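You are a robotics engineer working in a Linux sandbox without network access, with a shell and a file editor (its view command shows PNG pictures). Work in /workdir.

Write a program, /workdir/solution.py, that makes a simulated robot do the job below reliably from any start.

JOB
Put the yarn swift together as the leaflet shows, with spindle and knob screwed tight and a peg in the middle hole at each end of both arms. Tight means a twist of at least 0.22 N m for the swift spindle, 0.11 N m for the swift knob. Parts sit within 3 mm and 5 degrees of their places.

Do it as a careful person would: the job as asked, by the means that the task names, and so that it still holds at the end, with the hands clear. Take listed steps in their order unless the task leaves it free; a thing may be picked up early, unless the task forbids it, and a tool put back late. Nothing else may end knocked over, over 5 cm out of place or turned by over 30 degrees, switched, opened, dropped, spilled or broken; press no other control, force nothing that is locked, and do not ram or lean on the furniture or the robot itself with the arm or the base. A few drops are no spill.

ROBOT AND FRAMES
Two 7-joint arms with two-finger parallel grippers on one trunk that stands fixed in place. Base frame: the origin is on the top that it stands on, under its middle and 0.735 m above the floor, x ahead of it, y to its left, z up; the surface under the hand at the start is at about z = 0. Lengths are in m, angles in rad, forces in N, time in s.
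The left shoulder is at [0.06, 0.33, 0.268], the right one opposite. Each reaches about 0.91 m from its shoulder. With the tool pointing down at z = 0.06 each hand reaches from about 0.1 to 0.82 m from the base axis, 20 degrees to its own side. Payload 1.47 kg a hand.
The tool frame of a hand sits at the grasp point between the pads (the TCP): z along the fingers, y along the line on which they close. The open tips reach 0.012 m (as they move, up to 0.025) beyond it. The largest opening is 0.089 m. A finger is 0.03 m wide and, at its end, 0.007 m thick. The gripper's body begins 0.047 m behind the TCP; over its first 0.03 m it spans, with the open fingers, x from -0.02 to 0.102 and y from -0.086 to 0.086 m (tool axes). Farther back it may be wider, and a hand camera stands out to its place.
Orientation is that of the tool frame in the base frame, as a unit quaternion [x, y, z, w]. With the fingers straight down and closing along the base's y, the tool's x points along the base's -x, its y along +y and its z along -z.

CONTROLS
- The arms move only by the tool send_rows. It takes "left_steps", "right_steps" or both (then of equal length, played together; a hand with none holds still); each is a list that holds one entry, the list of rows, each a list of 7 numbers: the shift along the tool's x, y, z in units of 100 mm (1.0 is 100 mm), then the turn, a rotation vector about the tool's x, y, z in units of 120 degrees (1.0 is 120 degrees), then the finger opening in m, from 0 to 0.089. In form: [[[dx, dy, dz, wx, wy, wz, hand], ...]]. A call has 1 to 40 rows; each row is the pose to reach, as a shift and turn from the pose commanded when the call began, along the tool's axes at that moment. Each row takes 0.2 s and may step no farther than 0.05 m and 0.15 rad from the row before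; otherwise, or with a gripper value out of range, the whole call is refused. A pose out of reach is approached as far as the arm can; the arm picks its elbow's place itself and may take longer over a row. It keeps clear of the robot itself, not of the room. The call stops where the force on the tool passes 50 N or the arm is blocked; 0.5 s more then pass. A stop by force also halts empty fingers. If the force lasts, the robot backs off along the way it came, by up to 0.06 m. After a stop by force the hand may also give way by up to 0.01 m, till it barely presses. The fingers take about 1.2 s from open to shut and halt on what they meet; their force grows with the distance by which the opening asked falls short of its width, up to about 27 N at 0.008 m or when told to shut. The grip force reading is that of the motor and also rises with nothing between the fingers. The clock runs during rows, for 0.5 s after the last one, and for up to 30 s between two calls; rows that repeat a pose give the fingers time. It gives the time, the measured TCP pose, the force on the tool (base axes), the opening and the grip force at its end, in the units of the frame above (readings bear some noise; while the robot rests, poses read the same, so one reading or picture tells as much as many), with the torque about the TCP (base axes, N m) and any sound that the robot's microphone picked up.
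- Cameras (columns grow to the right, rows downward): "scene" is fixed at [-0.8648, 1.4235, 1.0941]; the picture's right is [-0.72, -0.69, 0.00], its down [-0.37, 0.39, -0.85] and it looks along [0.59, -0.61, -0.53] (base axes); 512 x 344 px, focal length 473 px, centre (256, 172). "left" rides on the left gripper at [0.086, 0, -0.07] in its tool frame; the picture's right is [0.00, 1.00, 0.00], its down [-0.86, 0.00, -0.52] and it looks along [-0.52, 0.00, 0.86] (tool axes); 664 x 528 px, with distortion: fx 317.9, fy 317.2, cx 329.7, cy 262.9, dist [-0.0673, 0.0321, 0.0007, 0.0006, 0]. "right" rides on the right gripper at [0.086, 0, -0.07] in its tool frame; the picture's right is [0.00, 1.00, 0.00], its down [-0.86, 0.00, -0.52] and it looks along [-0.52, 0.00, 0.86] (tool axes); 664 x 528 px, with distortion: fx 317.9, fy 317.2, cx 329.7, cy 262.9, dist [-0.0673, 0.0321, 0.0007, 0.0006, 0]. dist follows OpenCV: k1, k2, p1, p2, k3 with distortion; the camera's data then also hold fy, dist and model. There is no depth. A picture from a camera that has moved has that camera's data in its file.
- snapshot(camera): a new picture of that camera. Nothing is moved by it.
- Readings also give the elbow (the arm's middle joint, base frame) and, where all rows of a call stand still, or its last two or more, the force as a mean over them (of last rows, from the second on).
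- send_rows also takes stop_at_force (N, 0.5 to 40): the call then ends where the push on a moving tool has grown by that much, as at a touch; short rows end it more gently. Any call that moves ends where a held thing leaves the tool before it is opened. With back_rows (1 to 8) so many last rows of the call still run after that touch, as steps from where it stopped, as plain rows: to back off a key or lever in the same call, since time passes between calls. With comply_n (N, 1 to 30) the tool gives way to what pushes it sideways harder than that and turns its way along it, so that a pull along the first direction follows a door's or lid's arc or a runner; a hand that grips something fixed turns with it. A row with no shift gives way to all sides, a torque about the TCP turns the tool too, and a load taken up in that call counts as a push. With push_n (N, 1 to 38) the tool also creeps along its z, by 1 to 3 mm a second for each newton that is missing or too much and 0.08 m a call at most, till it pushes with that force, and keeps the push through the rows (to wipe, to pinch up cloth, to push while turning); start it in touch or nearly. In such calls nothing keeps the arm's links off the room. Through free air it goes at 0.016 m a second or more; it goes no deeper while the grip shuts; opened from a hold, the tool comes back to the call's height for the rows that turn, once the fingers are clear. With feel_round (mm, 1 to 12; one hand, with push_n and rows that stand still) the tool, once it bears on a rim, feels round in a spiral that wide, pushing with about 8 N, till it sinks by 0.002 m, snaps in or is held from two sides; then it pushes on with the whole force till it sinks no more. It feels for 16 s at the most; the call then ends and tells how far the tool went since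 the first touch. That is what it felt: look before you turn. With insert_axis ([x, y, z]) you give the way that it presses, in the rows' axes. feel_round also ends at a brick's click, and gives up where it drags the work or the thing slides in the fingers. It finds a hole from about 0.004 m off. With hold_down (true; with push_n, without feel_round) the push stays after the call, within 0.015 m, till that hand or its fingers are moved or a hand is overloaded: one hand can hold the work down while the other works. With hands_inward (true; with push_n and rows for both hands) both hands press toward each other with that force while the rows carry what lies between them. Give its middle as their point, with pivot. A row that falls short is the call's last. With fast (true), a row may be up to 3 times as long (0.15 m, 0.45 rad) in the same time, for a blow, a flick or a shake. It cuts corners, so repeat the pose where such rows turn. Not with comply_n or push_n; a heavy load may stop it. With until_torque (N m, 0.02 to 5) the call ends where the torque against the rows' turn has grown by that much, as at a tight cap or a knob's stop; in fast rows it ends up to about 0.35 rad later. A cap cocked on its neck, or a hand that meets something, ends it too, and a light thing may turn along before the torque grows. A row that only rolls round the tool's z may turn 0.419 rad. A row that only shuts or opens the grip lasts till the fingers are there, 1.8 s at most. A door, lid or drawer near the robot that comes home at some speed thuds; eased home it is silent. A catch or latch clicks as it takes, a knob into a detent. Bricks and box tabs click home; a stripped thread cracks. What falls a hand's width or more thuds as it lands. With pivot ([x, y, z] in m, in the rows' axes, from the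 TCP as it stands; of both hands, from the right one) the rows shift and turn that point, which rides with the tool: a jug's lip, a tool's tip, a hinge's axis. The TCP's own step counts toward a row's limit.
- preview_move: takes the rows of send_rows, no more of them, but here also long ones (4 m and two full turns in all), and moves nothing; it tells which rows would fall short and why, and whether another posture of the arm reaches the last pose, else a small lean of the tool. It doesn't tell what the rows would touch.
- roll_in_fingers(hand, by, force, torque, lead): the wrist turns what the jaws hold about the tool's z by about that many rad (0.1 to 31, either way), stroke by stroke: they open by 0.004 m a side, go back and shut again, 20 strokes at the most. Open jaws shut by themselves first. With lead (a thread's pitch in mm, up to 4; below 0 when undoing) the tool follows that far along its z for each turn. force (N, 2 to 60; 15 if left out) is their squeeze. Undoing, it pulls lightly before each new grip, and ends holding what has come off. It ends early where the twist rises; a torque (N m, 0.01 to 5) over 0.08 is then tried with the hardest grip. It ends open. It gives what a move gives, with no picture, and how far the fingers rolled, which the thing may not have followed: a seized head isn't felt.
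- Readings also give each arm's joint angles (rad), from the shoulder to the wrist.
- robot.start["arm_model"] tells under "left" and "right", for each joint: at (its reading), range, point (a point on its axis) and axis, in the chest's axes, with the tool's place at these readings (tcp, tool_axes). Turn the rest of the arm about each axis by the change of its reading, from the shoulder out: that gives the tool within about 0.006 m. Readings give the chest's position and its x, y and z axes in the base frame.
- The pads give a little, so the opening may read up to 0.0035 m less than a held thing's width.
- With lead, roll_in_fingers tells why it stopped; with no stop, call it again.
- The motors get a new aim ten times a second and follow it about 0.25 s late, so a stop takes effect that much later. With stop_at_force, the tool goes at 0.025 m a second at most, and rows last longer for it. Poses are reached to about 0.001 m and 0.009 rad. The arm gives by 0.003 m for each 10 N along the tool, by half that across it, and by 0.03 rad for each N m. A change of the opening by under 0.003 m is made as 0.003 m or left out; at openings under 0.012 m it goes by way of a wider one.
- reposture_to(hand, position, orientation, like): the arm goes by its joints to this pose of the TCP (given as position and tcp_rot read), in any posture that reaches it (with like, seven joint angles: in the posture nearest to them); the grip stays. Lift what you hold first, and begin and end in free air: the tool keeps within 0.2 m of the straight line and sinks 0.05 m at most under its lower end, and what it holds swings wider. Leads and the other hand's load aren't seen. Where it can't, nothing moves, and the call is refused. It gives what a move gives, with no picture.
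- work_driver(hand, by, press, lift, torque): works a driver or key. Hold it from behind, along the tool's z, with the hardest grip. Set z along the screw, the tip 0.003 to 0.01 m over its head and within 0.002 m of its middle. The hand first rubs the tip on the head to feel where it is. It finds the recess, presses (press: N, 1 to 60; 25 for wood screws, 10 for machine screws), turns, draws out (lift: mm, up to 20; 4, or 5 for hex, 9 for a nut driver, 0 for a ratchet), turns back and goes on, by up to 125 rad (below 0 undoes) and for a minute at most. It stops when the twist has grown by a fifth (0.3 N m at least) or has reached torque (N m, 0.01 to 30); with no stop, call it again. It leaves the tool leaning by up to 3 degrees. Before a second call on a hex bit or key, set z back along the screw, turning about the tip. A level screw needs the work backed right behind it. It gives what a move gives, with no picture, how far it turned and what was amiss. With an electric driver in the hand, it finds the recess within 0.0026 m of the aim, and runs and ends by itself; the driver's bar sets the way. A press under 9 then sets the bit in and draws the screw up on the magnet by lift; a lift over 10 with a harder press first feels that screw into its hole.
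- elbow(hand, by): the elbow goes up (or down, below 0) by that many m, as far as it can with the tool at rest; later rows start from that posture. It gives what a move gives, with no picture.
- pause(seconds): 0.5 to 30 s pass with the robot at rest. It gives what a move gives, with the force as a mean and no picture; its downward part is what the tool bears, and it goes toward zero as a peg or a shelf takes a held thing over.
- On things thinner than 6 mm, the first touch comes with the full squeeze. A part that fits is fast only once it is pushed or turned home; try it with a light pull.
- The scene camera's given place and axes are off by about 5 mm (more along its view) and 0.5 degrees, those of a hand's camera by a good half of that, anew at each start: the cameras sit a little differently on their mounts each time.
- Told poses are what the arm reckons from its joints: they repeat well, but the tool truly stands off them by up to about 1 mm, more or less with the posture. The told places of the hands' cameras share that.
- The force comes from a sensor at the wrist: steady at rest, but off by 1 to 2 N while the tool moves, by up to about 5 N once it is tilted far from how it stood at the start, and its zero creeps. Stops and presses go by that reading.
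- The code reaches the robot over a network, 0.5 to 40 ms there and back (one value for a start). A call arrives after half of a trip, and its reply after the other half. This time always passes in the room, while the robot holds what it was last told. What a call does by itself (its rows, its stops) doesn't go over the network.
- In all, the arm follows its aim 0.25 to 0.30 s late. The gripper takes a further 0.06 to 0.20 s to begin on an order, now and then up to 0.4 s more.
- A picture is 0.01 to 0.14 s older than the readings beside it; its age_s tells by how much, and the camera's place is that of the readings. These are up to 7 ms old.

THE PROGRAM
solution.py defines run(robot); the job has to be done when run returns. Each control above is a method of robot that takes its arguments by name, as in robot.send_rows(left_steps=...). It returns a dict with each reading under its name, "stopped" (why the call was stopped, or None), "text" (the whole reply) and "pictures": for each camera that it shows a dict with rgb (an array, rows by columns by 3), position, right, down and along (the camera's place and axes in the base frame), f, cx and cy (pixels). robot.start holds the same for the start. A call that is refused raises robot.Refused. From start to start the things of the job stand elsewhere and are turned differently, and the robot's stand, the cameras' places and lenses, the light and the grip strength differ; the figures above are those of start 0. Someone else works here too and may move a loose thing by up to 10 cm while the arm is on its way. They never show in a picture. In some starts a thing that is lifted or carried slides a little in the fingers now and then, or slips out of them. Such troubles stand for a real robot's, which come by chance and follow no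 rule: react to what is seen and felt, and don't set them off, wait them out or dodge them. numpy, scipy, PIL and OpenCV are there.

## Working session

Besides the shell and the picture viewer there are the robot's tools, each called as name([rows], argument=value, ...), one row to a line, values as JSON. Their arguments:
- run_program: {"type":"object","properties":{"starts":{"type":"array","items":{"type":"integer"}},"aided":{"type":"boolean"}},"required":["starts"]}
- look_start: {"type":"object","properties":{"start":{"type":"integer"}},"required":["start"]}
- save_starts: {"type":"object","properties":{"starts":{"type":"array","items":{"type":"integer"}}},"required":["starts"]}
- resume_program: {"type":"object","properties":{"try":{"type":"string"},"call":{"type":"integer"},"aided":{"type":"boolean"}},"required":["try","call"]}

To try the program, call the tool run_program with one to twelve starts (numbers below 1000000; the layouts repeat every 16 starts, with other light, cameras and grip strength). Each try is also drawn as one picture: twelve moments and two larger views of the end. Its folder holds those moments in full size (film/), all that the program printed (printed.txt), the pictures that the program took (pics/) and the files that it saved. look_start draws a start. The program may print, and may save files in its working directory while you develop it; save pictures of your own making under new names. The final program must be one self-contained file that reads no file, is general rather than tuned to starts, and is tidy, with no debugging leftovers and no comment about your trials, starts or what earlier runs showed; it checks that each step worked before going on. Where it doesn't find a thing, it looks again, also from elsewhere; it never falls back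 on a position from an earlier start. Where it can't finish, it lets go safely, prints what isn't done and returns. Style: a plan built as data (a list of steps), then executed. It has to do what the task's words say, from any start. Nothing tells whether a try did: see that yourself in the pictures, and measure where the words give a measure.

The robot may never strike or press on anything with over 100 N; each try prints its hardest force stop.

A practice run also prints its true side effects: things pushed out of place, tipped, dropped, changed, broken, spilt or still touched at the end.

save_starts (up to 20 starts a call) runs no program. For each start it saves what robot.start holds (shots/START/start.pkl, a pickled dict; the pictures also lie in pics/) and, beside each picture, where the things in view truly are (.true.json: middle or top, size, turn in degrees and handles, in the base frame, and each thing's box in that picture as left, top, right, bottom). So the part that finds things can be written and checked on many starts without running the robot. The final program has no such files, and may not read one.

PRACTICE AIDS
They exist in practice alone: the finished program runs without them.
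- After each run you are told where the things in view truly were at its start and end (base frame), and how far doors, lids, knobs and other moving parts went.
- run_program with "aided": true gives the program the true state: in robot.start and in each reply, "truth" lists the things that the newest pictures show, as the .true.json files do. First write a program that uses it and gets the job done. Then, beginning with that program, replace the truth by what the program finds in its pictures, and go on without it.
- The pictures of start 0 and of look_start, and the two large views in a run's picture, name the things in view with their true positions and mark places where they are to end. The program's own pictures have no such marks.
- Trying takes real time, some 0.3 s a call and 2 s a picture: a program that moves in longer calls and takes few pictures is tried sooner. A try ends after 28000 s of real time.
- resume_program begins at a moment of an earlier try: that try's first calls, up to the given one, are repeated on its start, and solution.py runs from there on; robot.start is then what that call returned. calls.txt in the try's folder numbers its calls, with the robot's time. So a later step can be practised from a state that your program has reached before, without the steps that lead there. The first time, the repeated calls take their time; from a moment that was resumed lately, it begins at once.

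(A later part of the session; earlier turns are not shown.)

```bash
cd /workdir && cat src/e_work.py
```

```text
# ---------------------------------------------------------------- handling parts

YAWS = np.arange(24) * PI / 12
TIP = finger_reach(0.0)
HOVER = 0.05    # how far above a grasp the hand stops to look
PITCHES = (0, -0.25, 0.25, -0.42, 0.42, -0.55, 0.55)
# The height at which a standing part is gripped, and how far the finger tips go beyond that.
GRIP_POINTS = {RING: (0.004, 0.003), KNOB: (0.008, 0.003), SPINDLE: (0.008, 0.003), PEG: (0.08, 0.022)}
SLIDES = [pose((x, 0, z), (0, turn, 0)) for x, z, turn in box((-0.007, 0, 0.007), (0, 0.006), (-0.15, 0, 0.15))]


@dataclass
class Grasp:
    hand: Hand
    tcp: np.ndarray
    opening: float
    direct: bool    # whether the part can go from this grip straight to its place


def grips(part):
    """Ways to take a part as it lies: the tool's pose, how much higher it may stand, its drawback, if it is direct."""
    shape, frame, axis = part.shape, part.pose, part.pose[:3, 2]
    if shape.length:
        for end, (offset, drawback) in itertools.product((0, PI), ((0.038, 0), (0.055, 0.5), (0.0, 0.2))):
            yield (frame @ about(z=end) @ shift(offset, 0, TIP + 0.003) @ tool(0), 0.005, drawback,
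                   offset > 0 and tilt(frame) < 0.1)
    elif axis[2] > 0.6:
        (height, beyond), leaning = GRIP_POINTS[shape], tilt(frame) > 0.09
        centre = apply(frame, [(0, 0, height)])[0]
        for yaw in heading(axis) + np.array([0, PI]) if leaning else YAWS:
            for pitch, offset in itertools.product(PITCHES, (0,) if shape is PEG else (0, -0.008, 0.008)):
                yield (pose(centre) @ tool(yaw, pitch) @ shift(offset, 0, beyond - TIP), 0.0035,
                       abs(pitch) + 20 * abs(offset), shape is PEG or not (pitch or offset or leaning))
    else:
        centre = apply(frame, [(0, 0, 0.05 if shape is PEG else shape.height / 2)])[0]
        for end, pitch in itertools.product((PI, 0), (-0.12, *PITCHES)):
            yield (pose(centre) @ tool(heading(axis) + end, pitch) @ shift(z=-0.014), 0.012, 3 * abs(pitch + 0.25),
                   end == PI and -0.5 < pitch < 0 and shape is not KNOB)


def turns(shape):
    """The turns about its axis that leave a part looking the same."""
    return [about(z=yaw) for yaw in ((0, PI) if shape.length else YAWS)]


def in_the_way(part, bar):
    """Whether a loose part lies under a bar's place, or so near it that the fingers would find no room."""
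    return bar.gap(part.skin(), 2) < 0.008 or bar.gap([part.middle], 2) < part.shape.width / 2 + 0.03


class Bench:
    """The two hands at the table: seeing, taking and setting down."""

    def __init__(self, robot, parts):
        self.scene = Scene(parts)
        self.parts = self.scene.parts
        self.left, self.right = self.hands = [Hand(robot, side) for side in SHOULDERS]

    def other(self, hand):
        return self.left if hand is self.right else self.right

    def mounted(self):
        return [part for part in self.scene.known() if part.base]

    # Getting about

    def route(self, hand, goal):
        return hand.route(goal, Terrain(self.scene, 0.014, *([hand.load] if hand.load else [])))

    def park(self, hand):
        """Move a hand out to its side, unless it is holding something."""
        rest = hand.unpolar(0.42, 1.4 * hand.outward, 0.33, -PI)
        if hand.opening > 0 and apart(hand.tcp, rest)[0] > 0.03:
            hand.play(self.route(hand, rest))

    def travel(self, hand, goal):
        self.park(self.other(hand))
        hand.play(self.route(hand, goal))

    def first_in_reach(self, options, what):
        """The cheapest of the options (cost, hand, tool pose, height to come down from, ...) that the arm can reach."""
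        for option in sorted((each for each in options if each[0] < math.inf), key=lambda each: each[0])[:150]:
            _, hand, tcp, above = option[:4]
            self.park(self.other(hand))
            try:
                if hand.reaches(self.route(hand, shift(z=above) @ tcp) + [tcp]):
                    return option
            except Setback:
                continue
        raise Setback(f'no hand has a free way {what}')

    # Seeing

    def survey(self, radius=0.37):
        """Pictures of the whole table, by hand."""
        views = {}
        for hand in self.hands:
            for azimuth in (1.15, 0.4, -0.35, -1.1):
                self.travel(hand, hand.unpolar(radius, azimuth * hand.outward, 0.33, -PI) @ about(y=0.1))
                views.setdefault(hand, []).append(hand.look())
        return views

    def calibrate(self, hand, foot, views):
        """Find how the camera sits on the hand, by looking at the foot from all round."""
        azimuth = heading(foot.middle - hand.shoulder)
        for twist, height in ((-2.6, 0.2), (-0.8, 0.1), (-2.2, 0.075), (-3.8, 0.075), (-5.3, 0.1)):
            self.travel(hand, shift(*foot.middle[:2], height) @ tool(azimuth + twist))
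            views = views + [hand.look()]
        hand.mount[:] = 0
        found = fit([foot.at(squared(foot))], views, FLAT, reach=14, mount=hand.mount)
        if min(found.share(view=len(views) - k) for k in range(1, 6)) < 0.3 or found.quality < 0.7:
            hand.mount[:] = 0
            raise Setback(f'the {hand.side} camera does not see the {foot.name} in the same place from all sides')

    def locate(self, part, hand):
        """Measure a loose part from where the hand stands; if it is not where it was, look farther and farther."""
        views = [hand.look()]
        found = measure(part, views, self.scene.known(part), reach=14)
        if found.quality < 0.7:
            nearby = self.scene.search(part, views, around=part.middle, radius=0.15)
            found = nearby if nearby and nearby.quality > found.quality else found
        if found.quality > 0.55:
            part.pose = found.pose
        else:
            self.seek(part)

    def overlook(self, place):
        """Two pictures of a place, from well above it."""
        hand = min(self.hands, key=lambda hand: abs(norm((place - hand.shoulder)[:2]) - 0.33))
        radius, azimuth = hand.polar(pose(place))[:2]
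        views = []
        for turn in (-0.2, 0.2):
            self.travel(hand, hand.unpolar(np.clip(radius + 0.03, 0.27, 0.55), azimuth + turn, 0.26, -PI + 2 * turn))
            views.append(hand.look())
        return views

    def seek(self, part):
        """Find a part that is missing: first from above its last place, then all over the table."""
        found, part.astray = None, False
        if part.pose is not None:
            last, part.pose = part.middle, None
            found = self.scene.search(part, self.overlook(last), around=last)
        for radius in (0.3, 0.45):
            found = found or self.scene.search(part, sum(self.survey(radius).values(), []))
        if found is None:
            raise Setback(f'the {part.name} is nowhere to be seen')
        part.pose = found.pose

    def sight_swift(self, views, moves=(np.eye(4),)):
        """Measure where the swift stands and how its arms are swung.  Moves are guesses at how it was shifted."""
        parts = [part for part in self.mounted() if part.shape is not PEG]
        pegs = [(part, inv(part.base.pose) @ part.pose) for part in self.mounted() if part.shape is PEG]

        def attempt(move, swing):
            guess = [part.at(move @ part.pose @ about(z=swing * (part.shape in ARMS))) for part in parts]
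            return fit(guess, views, LEVEL, swing=0.1, reach=14, others=self.scene.known(*parts))

        found = max((attempt(move, 0) for move in moves), key=Fit.share)
        if found.share() < 0.6 and any(part.shape in ARMS for part in parts):
            found = max([found] + [attempt(moves[0], swing) for swing in np.arange(-0.75, 0.8, 0.1)], key=Fit.share)
        if found.share() < 0.45:
            raise Setback('the swift is not seen where it stood')
        for part, fitted in zip(parts, found.parts):
            part.pose = fitted.pose
        for peg, offset in pegs:
            peg.pose = peg.base.pose @ offset

    def find_swift(self):
        """Look for the swift from above, also some way from where it stood."""
        foot = self.parts['lower foot']
        views = self.overlook(foot.middle)
        try:
            self.sight_swift(views)
        except Setback:
            loose = Scene([part for part in self.scene.known() if not part.base], self.scene.board)
            moves = [frame @ about(z=yaw) @ inv(foot.pose) for yaw in np.arange(4) * PI / 2
                     for frame in loose.candidates(foot, UPRIGHT, views, foot.middle, 0.15)]
            self.sight_swift(views, [np.eye(4)] + [move for move in moves if move[0, 0] > 0.7])

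    def sight_load(self, hand, view):
        """Measure how the load sits in the fingers; it is taken to have slid only where that fits clearly better."""
        load, pads = hand.load, hand.tcp @ shift(z=0.015)

        def attempt(slide, slack):
            return fit([load.at(pads @ slide @ inv(pads) @ load.pose)], [view], slack, pads, reach=11)

        found = attempt(np.eye(4), IN_FINGERS)
        slid = max((attempt(slide, SLIDING) for slide in (SLIDES if found.quality < 0.75 else [np.eye(4)])),
                   key=lambda each: each.quality)
        found = slid if slid.quality > found.quality + 0.12 else found
        if found.share() < 0.3:
            raise Setback(f'the {load.name} is not seen in the fingers as it was taken')
        load.pose, hand.grip = found.pose, inv(hand.tcp) @ found.pose

    def in_place(self, part, views):
        """Whether a mounted part is seen where it belongs."""
        found = fit([part], views, IN_PLACE, reach=8, others=self.scene.known(part))
        return found.share() > 0.4 and apart(found.pose, part.pose)[0] < 0.002 and tilt(found.pose) < 0.07

    # Taking and setting down

    def grasp_options(self, part, seat):
        terrain, options = Terrain(self.scene, 0.003, part), []
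        seats = np.array([(part.pose if seat is None else seat) @ turn for turn in turns(part.shape)])
        for tcp, spare, drawback, direct in grips(part):
            for gap, cramped in ((0.018, 0), (0.009, 0.6)):
                opening = round(part.shape.width + gap + 0.004 * (part.shape is PEG), 3)
                points = np.vstack([gripper_points(opening), gripper_points(part.shape.width)])
                rise = max(0.0008 - terrain.clearance(apply(tcp, points)), 0)
                if rise <= spare:
                    break
            else:
                continue
            tcp = shift(z=rise) @ tcp
            for hand in self.hands:
                cost = hand.strain(tcp)
                if cost < math.inf:
                    onward = min(hand.strain(each) for each in seats @ inv(part.pose) @ tcp) if direct else math.inf
                    distance, angle = apart(hand.aim, shift(z=HOVER) @ tcp)
                    cost += drawback + cramped + 100 * rise + min(onward, 4) + min(10 * distance + angle, 0.5)
                    options.append((cost, hand, tcp, HOVER, opening, onward < 4, part))
        return options

    def choose_grasp(self, part, seat, alike=()):
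        """The best grasp on the part.  If one of the alike parts is easier to take, the two change names."""
        options = [option for each in (part, *alike) for option in self.grasp_options(each, seat)]
        _, hand, tcp, _, opening, direct, chosen = self.first_in_reach(options, f'to the {part.name}')
        part.pose, chosen.pose = chosen.pose, part.pose
        return Grasp(hand, tcp, opening, direct)

    def take(self, part, seat=None, alike=()):
        """Get hold of the part, in a grip from which it can go to its seat if there is one."""
        if part.pose is None or part.astray:
            self.seek(part)
        grasp = self.choose_grasp(part, seat, alike)
        for _ in range(4):
            self.travel(grasp.hand, shift(z=HOVER) @ grasp.tcp)
            grasp.hand.set_opening(grasp.opening)
            self.locate(part, grasp.hand)
            grasp = self.choose_grasp(part, seat)
            distance, angle = apart(grasp.hand.aim, shift(z=HOVER) @ grasp.tcp)
            if distance < 0.012 and angle < 0.2:
                break
        else:
            raise Setback(f'the {part.name} is seen in another place at every look')
        grasp.hand.set_opening(grasp.opening)
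        self.close_on(grasp.hand, part, grasp.tcp)
        return grasp

    def pick(self, part, seat=None, alike=()):
        grasp = self.take(part, seat, alike)
        grasp.hand.rise(0.02, step=0.005)
        return grasp

    def close_on(self, hand, part, tcp):
        """Come down round the part, see that it is still there, and grip it."""
        hand.descend(tcp, f'the {part.name}')
        found = fit([part], [hand.look()], BETWEEN_FINGERS, shift(*part.middle), reach=8, others=self.scene.known(part))
        if found.share() < 0.3 or apart(found.pose, part.pose)[0] > 0.005:
            raise Setback(f'the {part.name} is not between the fingers')
        opening = hand.opening
        hand.set_opening(0.0)
        if not -0.004 < hand.width - part.shape.width < 0.005:
            width = hand.width
            hand.set_opening(opening)
            raise Setback(f'the fingers closed to {width * 1000:.0f} mm, which is not the width of the {part.name}')
        grip = inv(hand.tcp) @ found.pose
        if part.shape.length:
            grip = placed(about(z=-wrap(heading(grip[:3, 0]), PI)) @ grip, grip[:3, 3])
        hand.taken_at = hand.tcp
        hand.load, hand.grip = part, shift(y=-apply(grip, [(0, 0, part.shape.height / 2)])[0, 1]) @ grip

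    def release(self, hand):
        hand.load = None
        hand.set_opening(round(hand.width + 0.014, 3))

    def laying_options(self, hand):
        """Tool poses that lay the load, tilted as it was taken, on a spot of the board that the swift will not need."""
        part, terrain = hand.load, Terrain(self.scene, 0.018, hand.load)
        body = np.vstack([hand.body(), gripper_points(round(hand.width + 0.014, 3))])
        site = [Part('arm', LOWER_ARM, self.parts['lower foot'].pose @ about(z=yaw)) for yaw in (0, PI / 2)]
        taken = part.at(hand.taken_at @ hand.grip)
        yaws = YAWS[::3] - heading(taken.pose[:3, 0]) * bool(part.shape.length)
        for spot in apply(self.scene.board.pose, box(np.arange(-0.4, 0.41, 0.04), np.arange(-0.11, 0.12, 0.037), (0,))):
            crowding = 20 * max(0.28 - min(norm((spot - each)[:2]) for each in SHOULDERS.values()), 0)
            for yaw in yaws:
                tcp = pose(spot, (0, 0, yaw)) @ shift(*-taken.middle) @ hand.taken_at
                tcp = shift(z=BOARD_TOP - apply(tcp @ hand.grip, part.shape.corners)[:, 2].min()) @ tcp
                strain, laid = hand.strain(tcp), part.at(tcp @ hand.grip)
                if (strain < math.inf and terrain.clearance(apply(tcp, body)) > -0.004
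                        and not any(in_the_way(laid, arm) for arm in site) and self.scene.off_board(laid.skin()).max() < 0):
                    distance, angle = apart(hand.aim, tcp)
                    yield strain + crowding + 3 * distance + 0.2 * angle, hand, tcp, 0.025

    def set_down(self, hand):
        """Put the load out of the hand: a standing peg back into its hole, anything else on a free spot."""
        part = hand.load
        if part.shape is PEG and tilt(hand.taken_at @ hand.grip) < 0.6:
            tcp = hand.taken_at
        else:
            tcp = self.first_in_reach(self.laying_options(hand), f'to set the {part.name} down')[2]
        self.travel(hand, shift(z=0.025) @ tcp)
        hand.lower(tcp[2, 3] - 0.008, 3, 0.002)
        self.release(hand)
        part.pose = squared(part.at(tcp @ hand.grip))
        hand.rise(HOVER)
        self.locate(part, hand)

    def fetch(self, part, seat):
        """Get the part into a hand that can seat it; set it down and take it anew if the first grip will not do."""
        alike = [each for each in self.scene.known(part) if each.shape is part.shape and not each.base]
        for _ in range(3):
            grasp = self.pick(part, seat, alike)
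            if grasp.direct:
                return grasp.hand
            self.set_down(grasp.hand)
        raise Setback(f'the {part.name} cannot be gripped so that it reaches its place')
```

```bash
cd /workdir && cat src/f_job.py
```

```text
# ---------------------------------------------------------------- the job

RADII = np.array([0, 0.6, 1.1, 1.6, 1.0, 0.4, 1.4, 2.0, 2.6, 2.0, 1.3, 0.6]) / 1000    # of the circles that seek a hole
PRELOAD = 0.0015            # how far the hand aims below a rim while it circles
SEATED = 0.0018             # a part that stops less than this above its rest is in
STROKE = (-0.75, -5.45)     # the tool's twist at the beginning and the end of a screwing stroke
ATTEMPTS = 4                # for each step


class Job(Bench):
    """The steps that the plan is made of."""

    def take_stock(self, step):
        """Find the board and all the parts."""
        views = self.survey()
        every = sum(views.values(), [])
        self.scene.find_board(every)
        foot = self.parts['lower foot']
        found = self.scene.search(foot, every, around=self.scene.board.middle, radius=0.13)
        if found is None:
            raise Setback('the lower foot is not seen on the board')
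        foot.pose = found.pose
        for hand in self.hands:
            self.calibrate(hand, foot, views[hand])
        for part in self.parts.values():
            if part.shape is not RACK:
                found = self.scene.search(part, every)
                part.pose = found.pose if found else part.pose
        self.scene.find_board(every)
        pegs = np.array([part.pose[:2, 3] for part in self.scene.known() if part.shape is PEG])
        if len(pegs) > 1:
            row = np.linalg.svd(pegs - pegs.mean(0))[2][0]
            self.parts['rack'].pose = pose((*pegs.mean(0), BOARD_TOP), (0, 0, heading(row)))
        foot.pose, foot.base = squared(foot), self.scene.board

    # Putting a part on

    def seat(self, step):
        return self.parts[step.on].pose @ step.offset

    def put(self, step):
        """Bring a part to its seat, and see that it sits there."""
        part = self.parts[step.part]
        if not part.base:
            self.make_room(part.at(self.seat(step)))
            hand = self.fetch(part, self.seat(step))
            self.insert(hand, step)
            self.sight_swift(views := [hand.look()])
            if self.in_place(part, views):
                return
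        self.sight_swift(views := self.overlook(part.middle))
        if not self.in_place(part, views):
            part.base = None
            raise Setback(f'the {part.name} is not seen in its place')

    def make_room(self, bar):
        """Clear loose parts away from where a bar is to go."""
        for other in self.scene.known(bar) if bar.shape.length else ():
            if not other.base and other.shape not in (BLOCK, RACK) and in_the_way(other, bar):
                self.set_down(self.pick(other).hand)

    def choose_seating(self, hand, step):
        """How to turn the load on its seat, so that the hand has room and reach."""
        terrain, options, here = Terrain(self.scene, 0.004, hand.load), [], hand.polar(hand.aim, hand.twist)
        for turn in turns(hand.load.shape):
            tcp = shift(z=step.rest) @ self.seat(step) @ turn @ inv(hand.grip)
            if terrain.clearance(apply(tcp, gripper_points(round(hand.width + 0.014, 3)))) > -0.003:
                there = hand.polar(tcp)
                cost = hand.strain(tcp) + 0.1 * abs(there[1] + there[3] - here[1] - here[3])
                if hand.load.shape is KNOB:     # leave the wrist a whole stroke
                    cost += abs(there[3] - STROKE[0])
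                if hand.load.shape is PEG:      # the camera is least sure along the tool's x, and an arm yields sideways
                    cost += 0.5 * abs(tcp[:3, 0] @ self.seat(step)[:3, 0])
                options.append((cost, hand, tcp, step.entry - step.rest + 0.03, turn))
        return self.first_in_reach(options, f'to the place of the {step.part}')[4]

    def insert(self, hand, step):
        """Sight the load and its seat in one picture, bring them together and let go."""
        part, base = hand.load, self.parts[step.on]
        for nudge in step.nudges:
            turn = self.choose_seating(hand, step)
            self.travel(hand, shift(z=step.entry + 0.03) @ self.seat(step) @ turn @ inv(hand.grip))
            view, free_force = hand.look(), hand.force
            self.sight_load(hand, view)
            self.sight_swift([view])
            seen = fit([base], [view], LEVEL, others=self.scene.known(base)) if part.shape is PEG else base
            goal = seen.pose @ step.offset @ turn @ inv(hand.grip)
            goal = shift(*nudge * np.cross(goal[:3, 1], (0, 0, 1))) @ goal
            hand.glide(shift(z=step.entry + 0.004) @ goal, 0.01)
            if step.enter(self, hand, goal[2, 3] + step.rest, free_force):
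                break
            hand.glide(shift(z=goal[2, 3] + step.entry + 0.01 - hand.aim[2, 3]) @ hand.aim, 0.004)
        else:
            raise Setback(f'the {part.name} does not go into its place')
        hand.ease(free_force)
        self.release(hand)
        part.pose, part.base = shift(z=step.rest) @ self.seat(step) @ turn, base
        hand.rise(HOVER)

    def feel_in(self, hand, floor, free_force):
        """Lower the hand to the floor height; where the load catches, circle with a light push till it sinks."""
        caught = math.inf
        while hand.lower(floor - 0.003, 3, 0.001) and hand.tcp[2, 3] > floor + SEATED:
            if hand.tcp[2, 3] < caught - 0.0012:
                caught, centre, laps = hand.tcp[2, 3], shift(z=-PRELOAD) @ hand.aim, zip(RADII, RADII[1:])
            for first, last in laps:
                hand.circle(centre, first, last)
                if hand.force[2] - free_force[2] < 1.2:
                    break
            else:
                return False
            hand.ease(free_force)
        return True

    def catch_thread(self, hand, floor, free_force):
        """Feel the load onto its thread and give it a first turn; it is on if it then holds against a light pull."""
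        if not self.feel_in(hand, floor, free_force):
            return False
        hand.roll(hand.twist - STROKE[1], 0.12, push_n=5, until_torque=0.15)
        hand.ease(free_force)
        return hand.send(line(hand.aim, shift(z=0.005) @ hand.aim, 0.0005), stop_at_force=2)

    def slip_in(self, hand, floor, free_force):
        """Lower a peg into its loose hole.  The arm rocks on the spindle, so any push means that it has missed."""
        if hand.lower(floor - 0.002, 2.5, 0.001):
            return False
        hand.rise(0.002)
        return True

    # Screwing

    def on_axis(self, hand, part, twist):
        """The tool's pose for turning a standing part."""
        place = apply(part.pose, [(0, 0, 0.008 + TIP)])[0]
        return pose(place) @ tool(heading(place - hand.shoulder) + twist)

    def straddle(self, hand, part, twist):
        """Come down round a mounted part, with open fingers."""
        self.travel(hand, shift(z=HOVER) @ self.on_axis(hand, part, twist))
        hand.set_opening(part.shape.width + 0.016)
        self.sight_swift([hand.look()])
        hand.descend(self.on_axis(hand, part, twist), f'the {part.name}')

    def let_go(self, hand):
        self.release(hand)
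        hand.aim = hand.tcp
        hand.rise(HOVER)

    def screw(self, step):
        """Turn a part down its thread, stroke by stroke, till it comes to bear on its seat."""
        part = self.parts[step.part]
        hand = min(self.hands, key=lambda hand: hand.strain(self.on_axis(hand, part, -PI)))
        self.straddle(hand, part, STROKE[0])
        for _ in range(14):
            hand.set_opening(0.0)
            if hand.roll(hand.twist - STROKE[1], 0.12, push_n=7, until_torque=0.15):
                break
            hand.set_opening(part.shape.width + 0.012)
            part.pose = shift(z=max(self.seat(step)[2, 3] - part.pose[2, 3], -0.0009)) @ part.pose
            hand.aim = hand.tcp
            hand.roll(hand.twist - STROKE[0], 0.4)
            hand.glide(self.on_axis(hand, part, STROKE[0]))
        else:
            raise Setback(f'the {part.name} turns and turns without coming to bear')
        self.let_go(hand)
        part.pose = self.seat(step)
        self.sight_swift(views := [hand.look()])
        if not self.in_place(part, views) and not self.in_place(part, self.overlook(part.middle)):
            raise Setback(f'the {part.name} has stopped turning, but is not seen down on its seat')

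    def steady(self):
        """Hold a foot by its end, leaning away from the middle.  Returns the hand that holds it."""
        feet, options = [self.parts['lower foot'], self.parts['upper foot']], []
        terrain = Terrain(self.scene, 0.003, *feet)
        for hand, foot, end, pitch in itertools.product(self.hands, feet, (0, PI), (-0.4, -0.25, -0.55)):
            tcp = foot.pose @ about(z=end) @ shift(0.1, 0, 0.018) @ tool(PI, pitch) @ shift(z=-0.015)
            side = hand.outward * (tcp - foot.pose)[1, 3]
            if side > -0.03 and terrain.clearance(apply(tcp, gripper_points(0.048))) > 0:
                turner = self.other(hand).strain(self.on_axis(self.other(hand), feet[0], -PI))
                options.append((hand.strain(tcp) + turner + abs(pitch + 0.4) - 15 * side, hand, tcp, HOVER))
        _, hand, tcp, _ = self.first_in_reach(options, 'to hold the feet')
        self.travel(hand, shift(z=HOVER) @ tcp)
        hand.set_opening(0.048)
        grip = inv(feet[0].pose) @ tcp
        self.sight_swift([hand.look()])
        hand.descend(feet[0].pose @ grip, 'the foot')
        hand.set_opening(0.0)
        return hand

    def tighten(self, step):
        """Twist a part till it bears the torque.  The feet are kept still by the other hand, or by a push."""
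        part, holder, options = self.parts[step.part], None if step.push else self.steady(), []
        for hand, twist in itertools.product(set(self.hands) - {holder}, np.arange(-4.9, -0.7, 0.3)):
            tcp = self.on_axis(hand, part, twist)
            cost = hand.strain(tcp) + apart(hand.aim, tcp)[0]
            if holder:      # keep the camera on the far side
                cost += 10 * (tcp @ about(z=0.2))[:3, 0] @ (holder.tcp - tcp)[:3, 3]
            options.append((cost, hand, tcp, HOVER, twist))
        _, hand, _, _, twist = self.first_in_reach(options, f'to the {part.name}')
        self.straddle(hand, part, twist)
        push = {'push_n': step.push} if step.push else {}
        for torque in step.torques:     # a weak grip slips before it reaches the first
            hand.set_opening(0.0)
            tight = hand.roll(0.48, 0.012, until_torque=torque, **push)
            self.release(hand)
            if tight:
                break
            hand.glide(self.on_axis(hand, part, twist))
        for each in filter(None, (hand, holder)):
            self.let_go(each)
            self.park(each)
        if not tight:
            self.screw(step)
            raise Setback(f'the {part.name} did not bear the twist')

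    # Finishing

    def square_arms(self, step):
        """Swing the arms by a peg till they lie over the feet."""
        foot, arms = self.parts['lower foot'], [part for part in self.mounted() if part.shape in ARMS]
        for _ in range(4):
            self.find_swift()
            swing = np.mean([wrap(heading(arm.pose[:3, 0]) - heading(foot.pose[:3, 0]), PI / 2) for arm in arms])
            if abs(swing) < 0.03:
                return
            peg = min((part for part in self.mounted() if part.shape is PEG),
                      key=lambda peg: min(hand.strain(self.on_axis(hand, peg, -PI)) for hand in self.hands))
            offset, hand = inv(peg.base.pose) @ peg.pose, self.take(peg).hand
            place = apply(inv(foot.pose), [hand.aim[:3, 3]])
            hand.play([placed(hand.aim, apply(foot.pose @ about(z=-share * swing), place)[0])
                       for share in np.linspace(0, 1, 3 + round(abs(swing) / 0.02))])
            self.let_go(hand)
            for arm in arms:
                arm.pose = arm.pose @ about(z=-swing)
            for each in self.mounted():
                if each.shape is PEG:
                    each.pose = (peg.base.pose @ offset if each is peg
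                                 else foot.pose @ about(z=-swing) @ inv(foot.pose) @ each.pose)
        raise Setback('the arms do not stay over the feet')

    def empty_hands(self):
        for hand in self.hands:
            hand.aim = hand.tcp
            if hand.load is None and hand.opening == 0:
                self.let_go(hand)
        for hand in self.hands:
            if hand.load is not None:
                self.set_down(hand)

    def carry_out(self, step):
        """Do a step; after a setback, start it anew with empty hands and a fresh look.  Returns whether it is done."""
        for attempt in range(ATTEMPTS):
            try:
                if attempt:
                    self.empty_hands()
                if attempt and self.mounted():
                    self.find_swift()
                step.action(self, step)
                return True
            except (Setback, self.left.robot.Refused) as setback:
                print(f'{step}: {setback}')
        return False

    def withdraw(self):
        """Leave with empty hands; a load that finds no free spot is lowered where it is till it rests."""
        try:
            self.empty_hands()
        except Setback as setback:
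            print(setback)
        for hand in self.hands:
            try:
                if hand.load is not None:
                    hand.lower(0.0, 3, 0.003)
                    self.let_go(hand)
                self.park(hand)
            except Setback as setback:
                print(setback)


@dataclass
class Step:
    action: object
    part: str = ''
    on: str = ''                    # the part that it is placed by
    offset: np.ndarray = None       # its place in that part's frame
    entry: float = 0.0              # how far above its place it meets the rim or the tip
    rest: float = 0.0               # how far above its place it comes to rest on a thread
    enter: object = Job.feel_in     # how it is brought home from there
    nudges: tuple = (0.0, 0.0)      # one for each try: how far to the side of the sighted place
    torques: tuple = ()             # the twist to reach, and the least that will do
    push: float = 0.0

    def __str__(self):
        return f"{self.action.__name__.replace('_', ' ')} {self.part}".strip()


PARTS = {'lower foot': LOWER_FOOT, 'upper foot': UPPER_FOOT, 'lower arm': LOWER_ARM, 'upper arm': UPPER_ARM,
         **{f'peg {k}': PEG for k in range(1, 5)}, 'spindle': SPINDLE, 'knob': KNOB,
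         'lower ring': RING, 'upper ring': RING, 'block': BLOCK, 'rack': RACK}
CROSSWISE = about(z=PI / 2)
SPINDLE_PLACE = ('spindle', 'lower foot', shift(z=0.022))
KNOB_PLACE = ('knob', 'spindle', shift(z=0.0584))
PEG_PLACES = [(f'peg {k}', arm, shift(end * PEG_HOLES[1], 0, LOWER_ARM.height))
              for k, (arm, end) in enumerate(itertools.product(('lower arm', 'upper arm'), (1, -1)), 1)]

PLAN = [
    Step(Job.take_stock),
    Step(Job.put, 'upper foot', 'lower foot', CROSSWISE, entry=0.022),
    Step(Job.put, *SPINDLE_PLACE, entry=0.0165, rest=0.0063),
    Step(Job.screw, *SPINDLE_PLACE),
    Step(Job.tighten, *SPINDLE_PLACE, torques=(0.4, 0.3)),
    Step(Job.put, 'lower ring', 'spindle', shift(z=0.0244), entry=0.0446),
    Step(Job.put, 'lower arm', 'lower foot', shift(z=0.0544), entry=0.0366),
    Step(Job.put, 'upper arm', 'lower arm', CROSSWISE, entry=0.0276),
    Step(Job.put, 'upper ring', 'spindle', shift(z=0.0504), entry=0.0186),
    Step(Job.put, *KNOB_PLACE, entry=0.0106, rest=0.0074, enter=Job.catch_thread, nudges=(0.0, 0.0, 0.0)),
    Step(Job.screw, *KNOB_PLACE),
    Step(Job.tighten, *KNOB_PLACE, torques=(0.21, 0.16), push=10),
    *(Step(Job.put, *place, entry=0.016, enter=Job.slip_in, nudges=(0.0, 0.0008, -0.0008, 0.0015, -0.0015))
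      for place in PEG_PLACES),
    Step(Job.square_arms),
]


def run(robot):
    job = Job(robot, [Part(name, shape) for name, shape in PARTS.items()])
    left_over = list(itertools.dropwhile(job.carry_out, PLAN))
    job.withdraw()
    print('Not done: ' + ', '.join(map(str, left_over)) if left_over else 'The swift is put together.')
```

```bash
cd /workdir && for f in shim.py mk.py dev.py st.py sh.py mock.py lg.py; do echo "=== $f"; cat $f; done
```

```text
=== shim.py


# ================================================================ DEV SHIM
import pickle, base64, time, traceback, os
np.set_printoptions(precision=4, suppress=True, linewidth=200)
_LOG = open('log.txt', 'w')
def log(*a):
    print(*a, file=_LOG, flush=True)
def _p(T):
    if T is None: return 'None'
    e = Rotation.from_matrix(T[:3, :3]).as_euler('ZYX', degrees=True)
    return '(%.1f %.1f %.1f y%.1f t%.1f)' % (*(T[:3, 3] * 1000), e[0], np.degrees(tilt(T)))
class _Robot:
    def __init__(s, robot):
        s._r = robot; s.start = robot.start; s.Refused = robot.Refused; s.n = RESUME_CALL; s.shots = []; s.truth = robot.start.get('truth'); s.t = 0
    def __getattr__(s, name):
        def f(**kw):
            r = getattr(s._r, name)(**kw)
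            s.n += 1
            if name == 'preview_move':
                if not r['text'].startswith('every'): log('      preview:', r['text'][:170])
                return r
            s.t = r.get('time', s.t)
            if r.get('truth'): s.truth = r['truth']
            if name != 'snapshot':
                side = kw.get('hand') or ('left' if 'left_steps' in kw else 'right')
                o = {k: v for k, v in kw.items() if 'steps' not in k}
                ex = ' | '.join(l for l in r['text'].split('\n') if not l.startswith(('left_', 'right_', 'chest', 'time', 'left joints', 'right joints', 'truth')))
                ex = ex.replace("the force on the tool changed by as much as was asked; the commanded pose now lies on the row's line, as far along as the tool got", 'TOUCH').replace('the torque grew by the amount asked; the commanded pose is now the measured one', 'TORQUE')
                log('      #%d %.0fs %s %s n%d %s' % (s.n, s.t, name[:4], side[0], len(kw.get(side + '_steps', [[]])[0]), o or ''), np.round(np.array(r[side + '_position']) * 1000, 1), 'w%.1f' % (r[side + '_width'] * 1000),
                    'F', np.round(r[side + '_wrist_force'], 1), 'T', np.round(r[side + '_ft_torque'], 2), ex[:260])
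            else:
                s.last = r
            return r
        return f
_look = Hand.look
def _dev_look(s):
    v = _look(s); R = s.robot; pic = dict(R.last['pictures'][s.side])
    pic['rgb'] = cv2.imencode('.jpg', pic['rgb'], [cv2.IMWRITE_JPEG_QUALITY, 97, cv2.IMWRITE_JPEG_SAMPLING_FACTOR, cv2.IMWRITE_JPEG_SAMPLING_FACTOR_444])[1]
    R.shots.append(dict(call=R.n, side=s.side, pic=pic, tcp=s.tcp, w=s.width, mount=s.mount.copy(), truth=R.last.get('truth'), grip=s.grip, load=s.load and s.load.name,
                        before={p.name: (p.pose, p.mounted) for p in JOB.parts.values()}))
    log('      #%d shot %d %s' % (R.n, len(R.shots) - 1, s.side)); return v
Hand.look = _dev_look
def terr(part):
    T = JOB.left.robot.truth
    if not T or part.pose is None: return ''
    key = {'lower foot': 'lower swift foot', 'upper foot': 'upper swift foot'}.get(part.name, [w for w in part.name.split() if w not in ('lower', 'upper')][0])
    T = [x for x in T if key in x['name'] and ('arm' not in part.name or (x['tilt'] > 90) == ('upper' in part.name))]
    if not T: return ''
    c = part.shape.corners; mid = apply(part.pose, [(c.min(0) + c.max(0)) / 2])[0]
    x = min(T, key=lambda x: norm(x['centre'] - mid)); return 'err %s true %s y%.0f t%d' % (np.round((mid - x['centre']) * 1000, 1), x['centre'], x['yaw'], x['tilt'])
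def truth(*keys):
    for x in JOB.left.robot.truth or []:
        if any(k in x['name'] for k in keys): log('   T', x['name'], x['centre'], x['yaw'], x['tilt'])
def _after(cls, name, text):
    f = getattr(cls, name, None)
    if f is None: return
    def g(s, *a, **k):
        t0 = time.process_time()
        try: r = f(s, *a, **k)
        except Setback as e:
            log('  !', name, e); raise
        if name in ('locate', 'sight_load', 'sight_swift', 'close_on') and JOB.left.robot.shots: JOB.left.robot.shots[-1]['after'] = {p.name: (p.pose, p.mounted) for p in JOB.parts.values()}
        log('   ', name, text(s, r, *a, **k), '%.1fs' % (time.process_time() - t0)); return r
    setattr(cls, name, g)
_fit = fit
def fit(*a, **k):
    global LAST
    LAST = _fit(*a, **k); return LAST
_after(Scene, 'search', lambda s, r, p, *a, **k: (p.name, r and ('q%.2f' % r.quality, _p(r.pose), terr(r.parts[0]))))
_after(Bench, 'calibrate', lambda s, r, h, *a: (h.side, np.round(h.mount * 1000, 1).tolist(), 'q%.2f' % LAST.quality))
_after(Bench, 'locate', lambda s, r, p, h: (p.name, 'q%.2f' % LAST.quality, _p(p.pose), terr(p)))
_after(Bench, 'close_on', lambda s, r, h, p, t: (p.name, 'sh%.2f' % LAST.share(), _p(LAST.pose), terr(LAST.parts[0]), 'grip', _p(h.grip)))
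_after(Bench, 'sight_load', lambda s, r, h, v: ('sh%.2f' % LAST.share(), 'grip', _p(h.grip), terr(h.load)))
_after(Bench, 'sight_swift', lambda s, r, *a: ('sh%.2f' % LAST.share(), [(p.name, '%.2f' % LAST.share(part=k), _p(p.pose)) for k, p in enumerate(LAST.parts) if p.shape.length or k == len(LAST.parts) - 1], terr(LAST.parts[0])))
_after(Bench, 'choose_grasp', lambda s, r, p, *a: (p.name, r.hand.side, np.round(r.hand.polar(r.tcp), 3).tolist(), r.opening, r.direct))
_after(Job, 'feel_in', lambda s, r, h, st, g: (r, 'goal', _p(g), 'off', np.round((h.tcp - g)[:3, 3] * 1000, 1)))
_after(Job, 'catch_thread', lambda s, r, h, g, f: (r, 'off', np.round((h.tcp - g)[:3, 3] * 1000, 1)))
_after(Job, 'press_home', lambda s, r, h, g, f: (r, 'off', np.round((h.tcp - g)[:3, 3] * 1000, 1)))
_after(Bench, 'set_down', lambda s, r, h: '')
_init = Job.__init__
def _dev_init(s, robot, *a):
    global JOB
    _init(s, robot, *a); JOB = s
    if RESUME_STATE:
        st = pickle.loads(base64.b64decode(RESUME_STATE))
        for n, (T, m, *_) in st['parts'].items():
            if n in s.parts: s.parts[n].pose, s.parts[n].mounted = T, m
        s.scene.board = Part('board', BOARD, st['board'])
        for h, d in zip(s.hands, st['hands']):
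            h.__dict__.update(d); h.load = h.load and s.parts[h.load]
Job.__init__ = _dev_init
def checkpoint(k):
    s = JOB; n = s.left.robot.n
    if s.scene.board is not None:
        pickle.dump(dict(call=n, step=k, board=s.scene.board.pose, parts={p.name: (p.pose, p.mounted) for p in s.parts.values()},
                         hands=[dict(mount=h.mount, aim=h.aim, opening=h.opening, grip=h.grip, taken_at=h.taken_at, load=h.load and h.load.name) for h in s.hands]), open('state_%s.pkl' % k, 'wb'))
    log('=== STEP', k, 'call', n)
SEEN = []
def dump(): pickle.dump(JOB.left.robot.shots, open('shots.pkl', 'wb'))
def _wrap_step(k, st):
    act = st.action
    def a(job, step):
        checkpoint(k if k not in SEEN else '%dr%d' % (k, SEEN.count(k))); SEEN.append(k); log('===', act.__name__, step.part)
        try: act(job, step)
        except Setback as e:
            log('  !!', e); dump(); raise
        for p in job.mounted(): log('      M', p.name, _p(p.pose), terr(p))
        dump()
    a.__name__ = act.__name__; a.__doc__ = act.__doc__
    st.action = a
_run = run
def run(robot):
    R = _Robot(robot)
    for k, st in enumerate(PLAN): _wrap_step(k, st)
    del PLAN[STOP_STEP:]
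    n = len(PLAN)
    del PLAN[:RESUME_STEP]
    t0 = time.process_time()
    try:
        _run(R); checkpoint(n)
        if 'experiment' in globals(): experiment(JOB)
    except Exception:
        log(traceback.format_exc()); print(traceback.format_exc()[-700:])
    finally:
        pickle.dump(R.shots, open('shots.pkl', 'wb'))
        print('calls', R.n, 'shots', len(R.shots), 'sim %.0f cpu %.0f' % (R.t, time.process_time() - t0))
=== mk.py
"""mk.py final | mk.py [from=RUN:STEP] [stop=N] [x=FILE]"""
import sys,glob,base64,pickle
A=dict(a.split('=') if '=' in a else (a,1) for a in sys.argv[1:])
src='\n\n\n'.join(open(f).read().strip('\n') for f in sorted(glob.glob('/workdir/src/*.py')))+'\n'
if 'final' not in A:
    state,call,step='',0,0
    if 'from' in A:
        run,k=A['from'].split(':');raw=open(f'/workdir/runs/{run}/state_{k}.pkl','rb').read();d=pickle.loads(raw)
        state,call,step=base64.b64encode(raw).decode(),d['call'],int(A.get('step',d['step'] if isinstance(d['step'],int) else 99))
        print('resume',run,'call',call,'step',step)
    src+=f"\nRESUME_STATE={state!r}\nRESUME_CALL={call}\nRESUME_STEP={step}\nSTOP_STEP={int(A.get('stop',99))}\n"+open('/workdir/shim.py').read()
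    if 'x' in A: src+='\n'+open(A['x']).read()
compile(src,'solution.py','exec');open('/workdir/solution.py','w').write(src)
=== dev.py
import sys,pickle,glob,time
import numpy as np
def load(*names):
    g={}
    src=''.join(open(f).read()+'\n\n' for f in sorted(glob.glob('/workdir/src/*.py')) if not names or f.split('/')[-1][0] in names)
    open('/workdir/_all.py','w').write(src)
load()
from _all import *
np.set_printoptions(precision=4,suppress=True,linewidth=170)
def ypr(T): return Rotation.from_matrix(T[:3,:3]).as_euler('ZYX',degrees=True)
def view_of(s,mount):
    if 'tcp' in s: T=s['tcp']
    else: T=np.eye(4);T[:3,:3]=s['R'];T[:3,3]=s['p']
    return View(s['pic'],mount,T,s['w'])
def draw(view,parts,scale=1,others=(),gamma=1.0):
    im=(255*(view.image.clip(0,255)/255)**gamma).astype(np.uint8)
    e=(view.free^cv2.erode(view.free,np.ones((3,3),np.uint8))).astype(bool);im[e]=(0,255,255)
    im=cv2.resize(im,None,fx=scale,fy=scale,interpolation=cv2.INTER_CUBIC)
    S=[silhouettes(view,p) for p in parts]
    for k,p in enumerate(parts):
        o=outline(view,p,S[k],[s for j,g in enumerate(S) if j!=k for s in g]+[s for q in others for s in silhouettes(view,q)])
        if o:
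            for u in view.project(o[0]): cv2.circle(im,tuple(((u+0.5)*scale-0.5).round().astype(int)),0 if scale<2 else 1,(0,0,255) if p.shape is not BOARD else (255,0,255),-1)
    return im
def crop(view,parts,at,r=60,k=4,**kw):
    u,v=view.project(np.array(at)).round().astype(int);im=draw(view,parts,k,**kw);u=min(max(u,r),664-r);v=min(max(v,r),528-r)
    return im[(v-r)*k:(v+r)*k,(u-r)*k:(u+r)*k]
def sheet(ims,out='/workdir/pics/a.png',cols=3,scale=1):
    from PIL import Image
    h=max(i.shape[0] for i in ims);w=max(i.shape[1] for i in ims);W=np.zeros((h*((len(ims)+cols-1)//cols),w*cols,3),np.uint8)
    for k,i in enumerate(ims): W[h*(k//cols):h*(k//cols)+i.shape[0],w*(k%cols):w*(k%cols)+i.shape[1]]=i
    if scale!=1: W=cv2.resize(W,None,fx=scale,fy=scale,interpolation=cv2.INTER_AREA)
    Image.fromarray(W).save(out)
=== st.py
from dev import *
import _all
def job_at(run,k):
    st=pickle.load(open(f'/workdir/runs/{run}/state_{k}.pkl','rb'));n=int(run.split('start')[1])%16
    class R:
        start=pickle.load(open(f'/workdir/shots/{n}/start.pkl','rb'))
    J=Job(R,[Part(n,s) for n,s in PARTS.items()]);J.scene.board=Part('board',BOARD,st['board'])
    for n,(T,m,*_) in st['parts'].items(): J.parts[n].pose,J.parts[n].mounted=T,m
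    for h,d in zip(J.hands,st['hands']): h.__dict__.update(d);h.load=h.load and J.parts[h.load];h.tcp=h.aim;h.twist=h.polar(h.aim)[3]
    return J
=== sh.py
"""sh.py RUN idx[:r:k]... : logged shots with the believed parts (blue on edge / red not)"""
from dev import *
import _all
def load_shots(run):
    S=pickle.load(open(f'/workdir/runs/{run}/shots.pkl','rb'))
    for s in S:
        if s['pic']['rgb'].ndim<3: s['pic']['rgb']=cv2.imdecode(s['pic']['rgb'],1)
    return S
def vw(s): return View(s['pic'],s['mount'].copy(),s['tcp'],s['w'])
def parts_of(d): return {n:Part(n,PARTS.get(n,RACK),T,m) for n,(T,m) in d.items() if T is not None}
def marked(view,parts,scale=1,gamma=0.75):
    im=draw(view,[],scale,gamma=gamma);S=[silhouettes(view,p) for p in parts]
    for k,p in enumerate(parts):
        o=outline(view,p,S[k],[s for j,g in enumerate(S) if j!=k for s in g])
        if o and len(o[0])>2:
            px=view.project(o[0]);off,st=find_edges(view,px,o[1],o[2],o[4],2)
            for u,a,b in zip(px,off,st): cv2.circle(im,tuple(((u+0.5)*scale-0.5).round().astype(int)),0 if scale<2 else 1,(0,80,255) if abs(a)<1.3 and b>4 else (255,255,0) if b<=4 else (255,0,255),-1)
    return im
if __name__=='__main__':
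    S=load_shots(sys.argv[1]);ims=[]
    for a in sys.argv[2:]:
        a=a.split(':');i=int(a[0]);s=S[i];v=vw(s);P=parts_of(s.get('after',s['before']))
        if len(a)>1:
            r=int(a[1]);k=max(1,round(300/r));im=marked(v,list(P.values()),k)
            c=v.project(P[a[2].replace('_',' ')].middle if len(a)>2 else apply(s['tcp'],[(0,0,0.035)])[0]).round().astype(int);u=min(max(c[0],r),664-r);w=min(max(c[1],r),528-r)
            im=im[(w-r)*k:(w+r)*k,(u-r)*k:(u+r)*k].copy()
        else: im=marked(v,list(P.values()))
        cv2.putText(im,str(i),(5,22),0,0.7,(255,255,255),2);ims.append(im)
    sheet(ims,cols=min(3,len(ims)) if len(ims)!=4 else 2)
=== mock.py
"""kinematic dry run of the plan on the 16 layouts, without pictures"""
from dev import *
import _all,json,traceback
V=int(__import__('os').environ.get('V',0))
def layout(s):
    T={}
    for cam in ['scene','left','right']:
        for x in json.load(open(f'shots/{s}/pics/000_{cam}.true.json'))['things']: T[(x['name'],tuple(x['centre']))]=x
    t=list(T.values());g=lambda k:[x for x in t if k in x['name']]
    bx,by,_=g('board')[0]['centre'];P={'board':pose((bx,by,0),(0,0,-PI/2)),'lower foot':pose((bx,by,.009),(0,0,PI/2)),'block':pose((bx-.09,by+.25,.009)),'rack':pose((bx,by-.332,.009),(0,0,PI/2))}
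    def at(x,h,tl=0):
        return pose(x['centre'],(0,-np.radians(x['tilt']) if tl else 0,0))@about(z=np.radians(x['yaw']))@shift(z=-h/2)
    for k in range(4): P[f'peg {k+1}']=pose((bx,by-.26-.048*k,.027))
    for x in g('swift arm'): P['upper arm' if x['tilt']>90 else 'lower arm']=at(x,.018)
    P['upper foot']=at(g('upper swift')[0],.022) if g('upper swift') else pose((bx-.06,by+.42,.009),(0,0,1.3))
    P['knob']=at(g('knob')[0],.024,1) if g('knob') else pose((bx-.095,by-.3,.009))
    r=[at(x,.008,1) for x in g('ring')]+[pose((bx-.12,by+.33,.009)),pose((bx-.1,by+.4,.009))]
    P['lower ring'],P['upper ring']=r[:2]
    x=g('spindle')[0] if g('spindle') else dict(centre=[bx-.08,by+.12,.026],yaw=0)
    P['spindle']=pose(x['centre'],(0,0,np.radians(x['yaw']+90+(0 if s%2 else 180))))@about(y=PI/2)@shift(z=-.026) if 0 else pose(x['centre'],(0,0,np.radians(x['yaw'])))@about(y=PI/2)@shift(z=-.026)
    return P
class Mock:
    class Refused(Exception): pass
    def __init__(s,k):
        s.start=pickle.load(open(f'shots/{k}/start.pkl','rb'));s.r=dict(s.start);s.t=0;s.n=0;s.strokes=0;s.job=None;s.target=None
    def preview_move(s,**kw): return {'text':'every row is in reach'}
    def send_rows(s,**kw):
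        side='left' if 'left_steps' in kw else 'right';rows=np.array(kw[side+'_steps'][0]);h=getattr(s.job,side);assert 1<=len(rows)<=40
        last=np.zeros(7);tw=h.twist;stopped=None
        if 'until_torque' in kw and 'push_n' in kw:
            s.strokes+=1
            if s.strokes%8 in(7,0): stopped='torque'
        if kw.get('stop_at_force')==2: stopped='force'
        for r in rows:
            d,a=apart(pose(last[:3]*.1,last[3:6]*2*PI/3),pose(r[:3]*.1,r[3:6]*2*PI/3));pure=norm((r-last)[:5])<1e-6
            assert d<=.05 and a<=(.419 if pure else .15),('row too long',d,a);last=r
            T=h.aim@pose(r[:3]*.1,r[3:6]*2*PI/3);tw=h.polar(T,tw)[3];assert -2*PI+.1<tw<-.1 or s.n<6,('twist',tw)
        s.t+=len(rows)*.2+.5;s.n+=1
        s.r[side+'_position']=T[:3,3];s.r[side+'_tcp_rot']=Rotation.from_matrix(T[:3,:3]).as_quat();j=list(s.r[side+'_joint angles']);j[6]=(tw+PI)*h.outward;s.r[side+'_joint angles']=j
        w=rows[-1,6]
        if w==0:
            if h.opening==0 and h.width<0.036 and h.width>0.01 and getattr(h,'shut',0): w=h.width
            else:
                tip=apply(T,[(0,0,.02)])[0];w=min(s.job.scene.known(),key=lambda p:np.abs(apply(inv(p.pose),[tip])[0]-apply(inv(p.pose),[tip])[0].clip(p.shape.corners.min(0),p.shape.corners.max(0))).sum()+(p.shape is RACK)).shape.width
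            h.shut=1
        else: h.shut=0
        s.r[side+'_width']=w;s.r['stopped']=stopped;return dict(s.r)
class FF(Fit):
    quality=1.0
    def share(s,*a,**k): return 1.0
_all.fit=lambda parts,*a,**k:FF(parts,None)
_all.measure=lambda part,*a,**k:FF([part.at(part.pose)],None)
Hand.look=lambda s:None
def feel(s,hand,step,goal,*a):
    hand.glide(shift(z=step.rest)@goal);return True
Job.feel_in=feel
def stock(s,step):
    s.left.robot.job=s;s.scene.board=Part('board',BOARD,P['board'])
    for n,p in s.parts.items(): p.pose=P.get(n)
    s.parts['lower foot'].mounted=True
_all.PLAN[0].action=stock
cg=Bench.choose_grasp
def cg2(s,part,seat,*a):
    t0=time.time();g=cg(s,part,seat,*a)
    if a and 1: out.append('%s:%s%s%s'%(part.name.replace('lower ','l').replace('upper ','u'),g.hand.side[0].upper(),'' if g.direct else '*','' if time.time()-t0<3 else '(%.0fs)'%(time.time()-t0)))
    if V: print(part.name,g.hand.side,g.hand.polar(g.tcp),g.opening,g.direct)
    return g
Bench.choose_grasp=cg2
for k in map(int,sys.argv[1:]) if sys.argv[1:] else range(16):
    P=layout(k);R=Mock(k);out=[];t0=time.time()
    try: _all.run(R)
    except Exception: traceback.print_exc()
    print(k,' '.join(out),'| %d calls %.0fs cpu %.0f'%(R.n,R.t,time.time()-t0),flush=True)
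=== lg.py
"""lg.py RUN from to [all]: compact log between calls"""
import sys,re
run,a,b=sys.argv[1],int(sys.argv[2]),int(sys.argv[3]);al=len(sys.argv)>4;n=0
for l in open(f'/workdir/runs/{run}/log.txt'):
    m=re.match(r'\s+#(\d+) ',l)
    if m: n=int(m.group(1))
    if not a<=n<=b: continue
    if l.startswith('      M') and not (al and sys.argv[4]=='M'): continue
    if m and 'shot' in l: print('  '+l.strip(),end=' ');continue
    if m and not al and '{' not in l and 'stopped' not in l: continue
    if m and not al and 'stopped' not in l and "'stop_at_force': 5}" in l: continue
    l=re.sub(r' T \[[^]]*\]','',l) if not al else l
    l=re.sub(r"\((\w+) hand\)|np\.|'|array| \d+\.\ds$|true \[[^]]*\]",'',l.rstrip())
    l=l.replace('stop_at_force: ','saf').replace('until_torque: ','ut').replace('push_n: ','p').replace('stopped in row ','@').replace('lower ','l').replace('upper ','u').replace('preview: ','pv ').replace(' hand would fall short: ',' ')
    l=re.sub(r' t0\.[0-2]\)',')',l);l=re.sub(r'\s+',' ',l).replace('[ ','[')
    print(l[:int(__import__('os').environ.get('W',210))])
```

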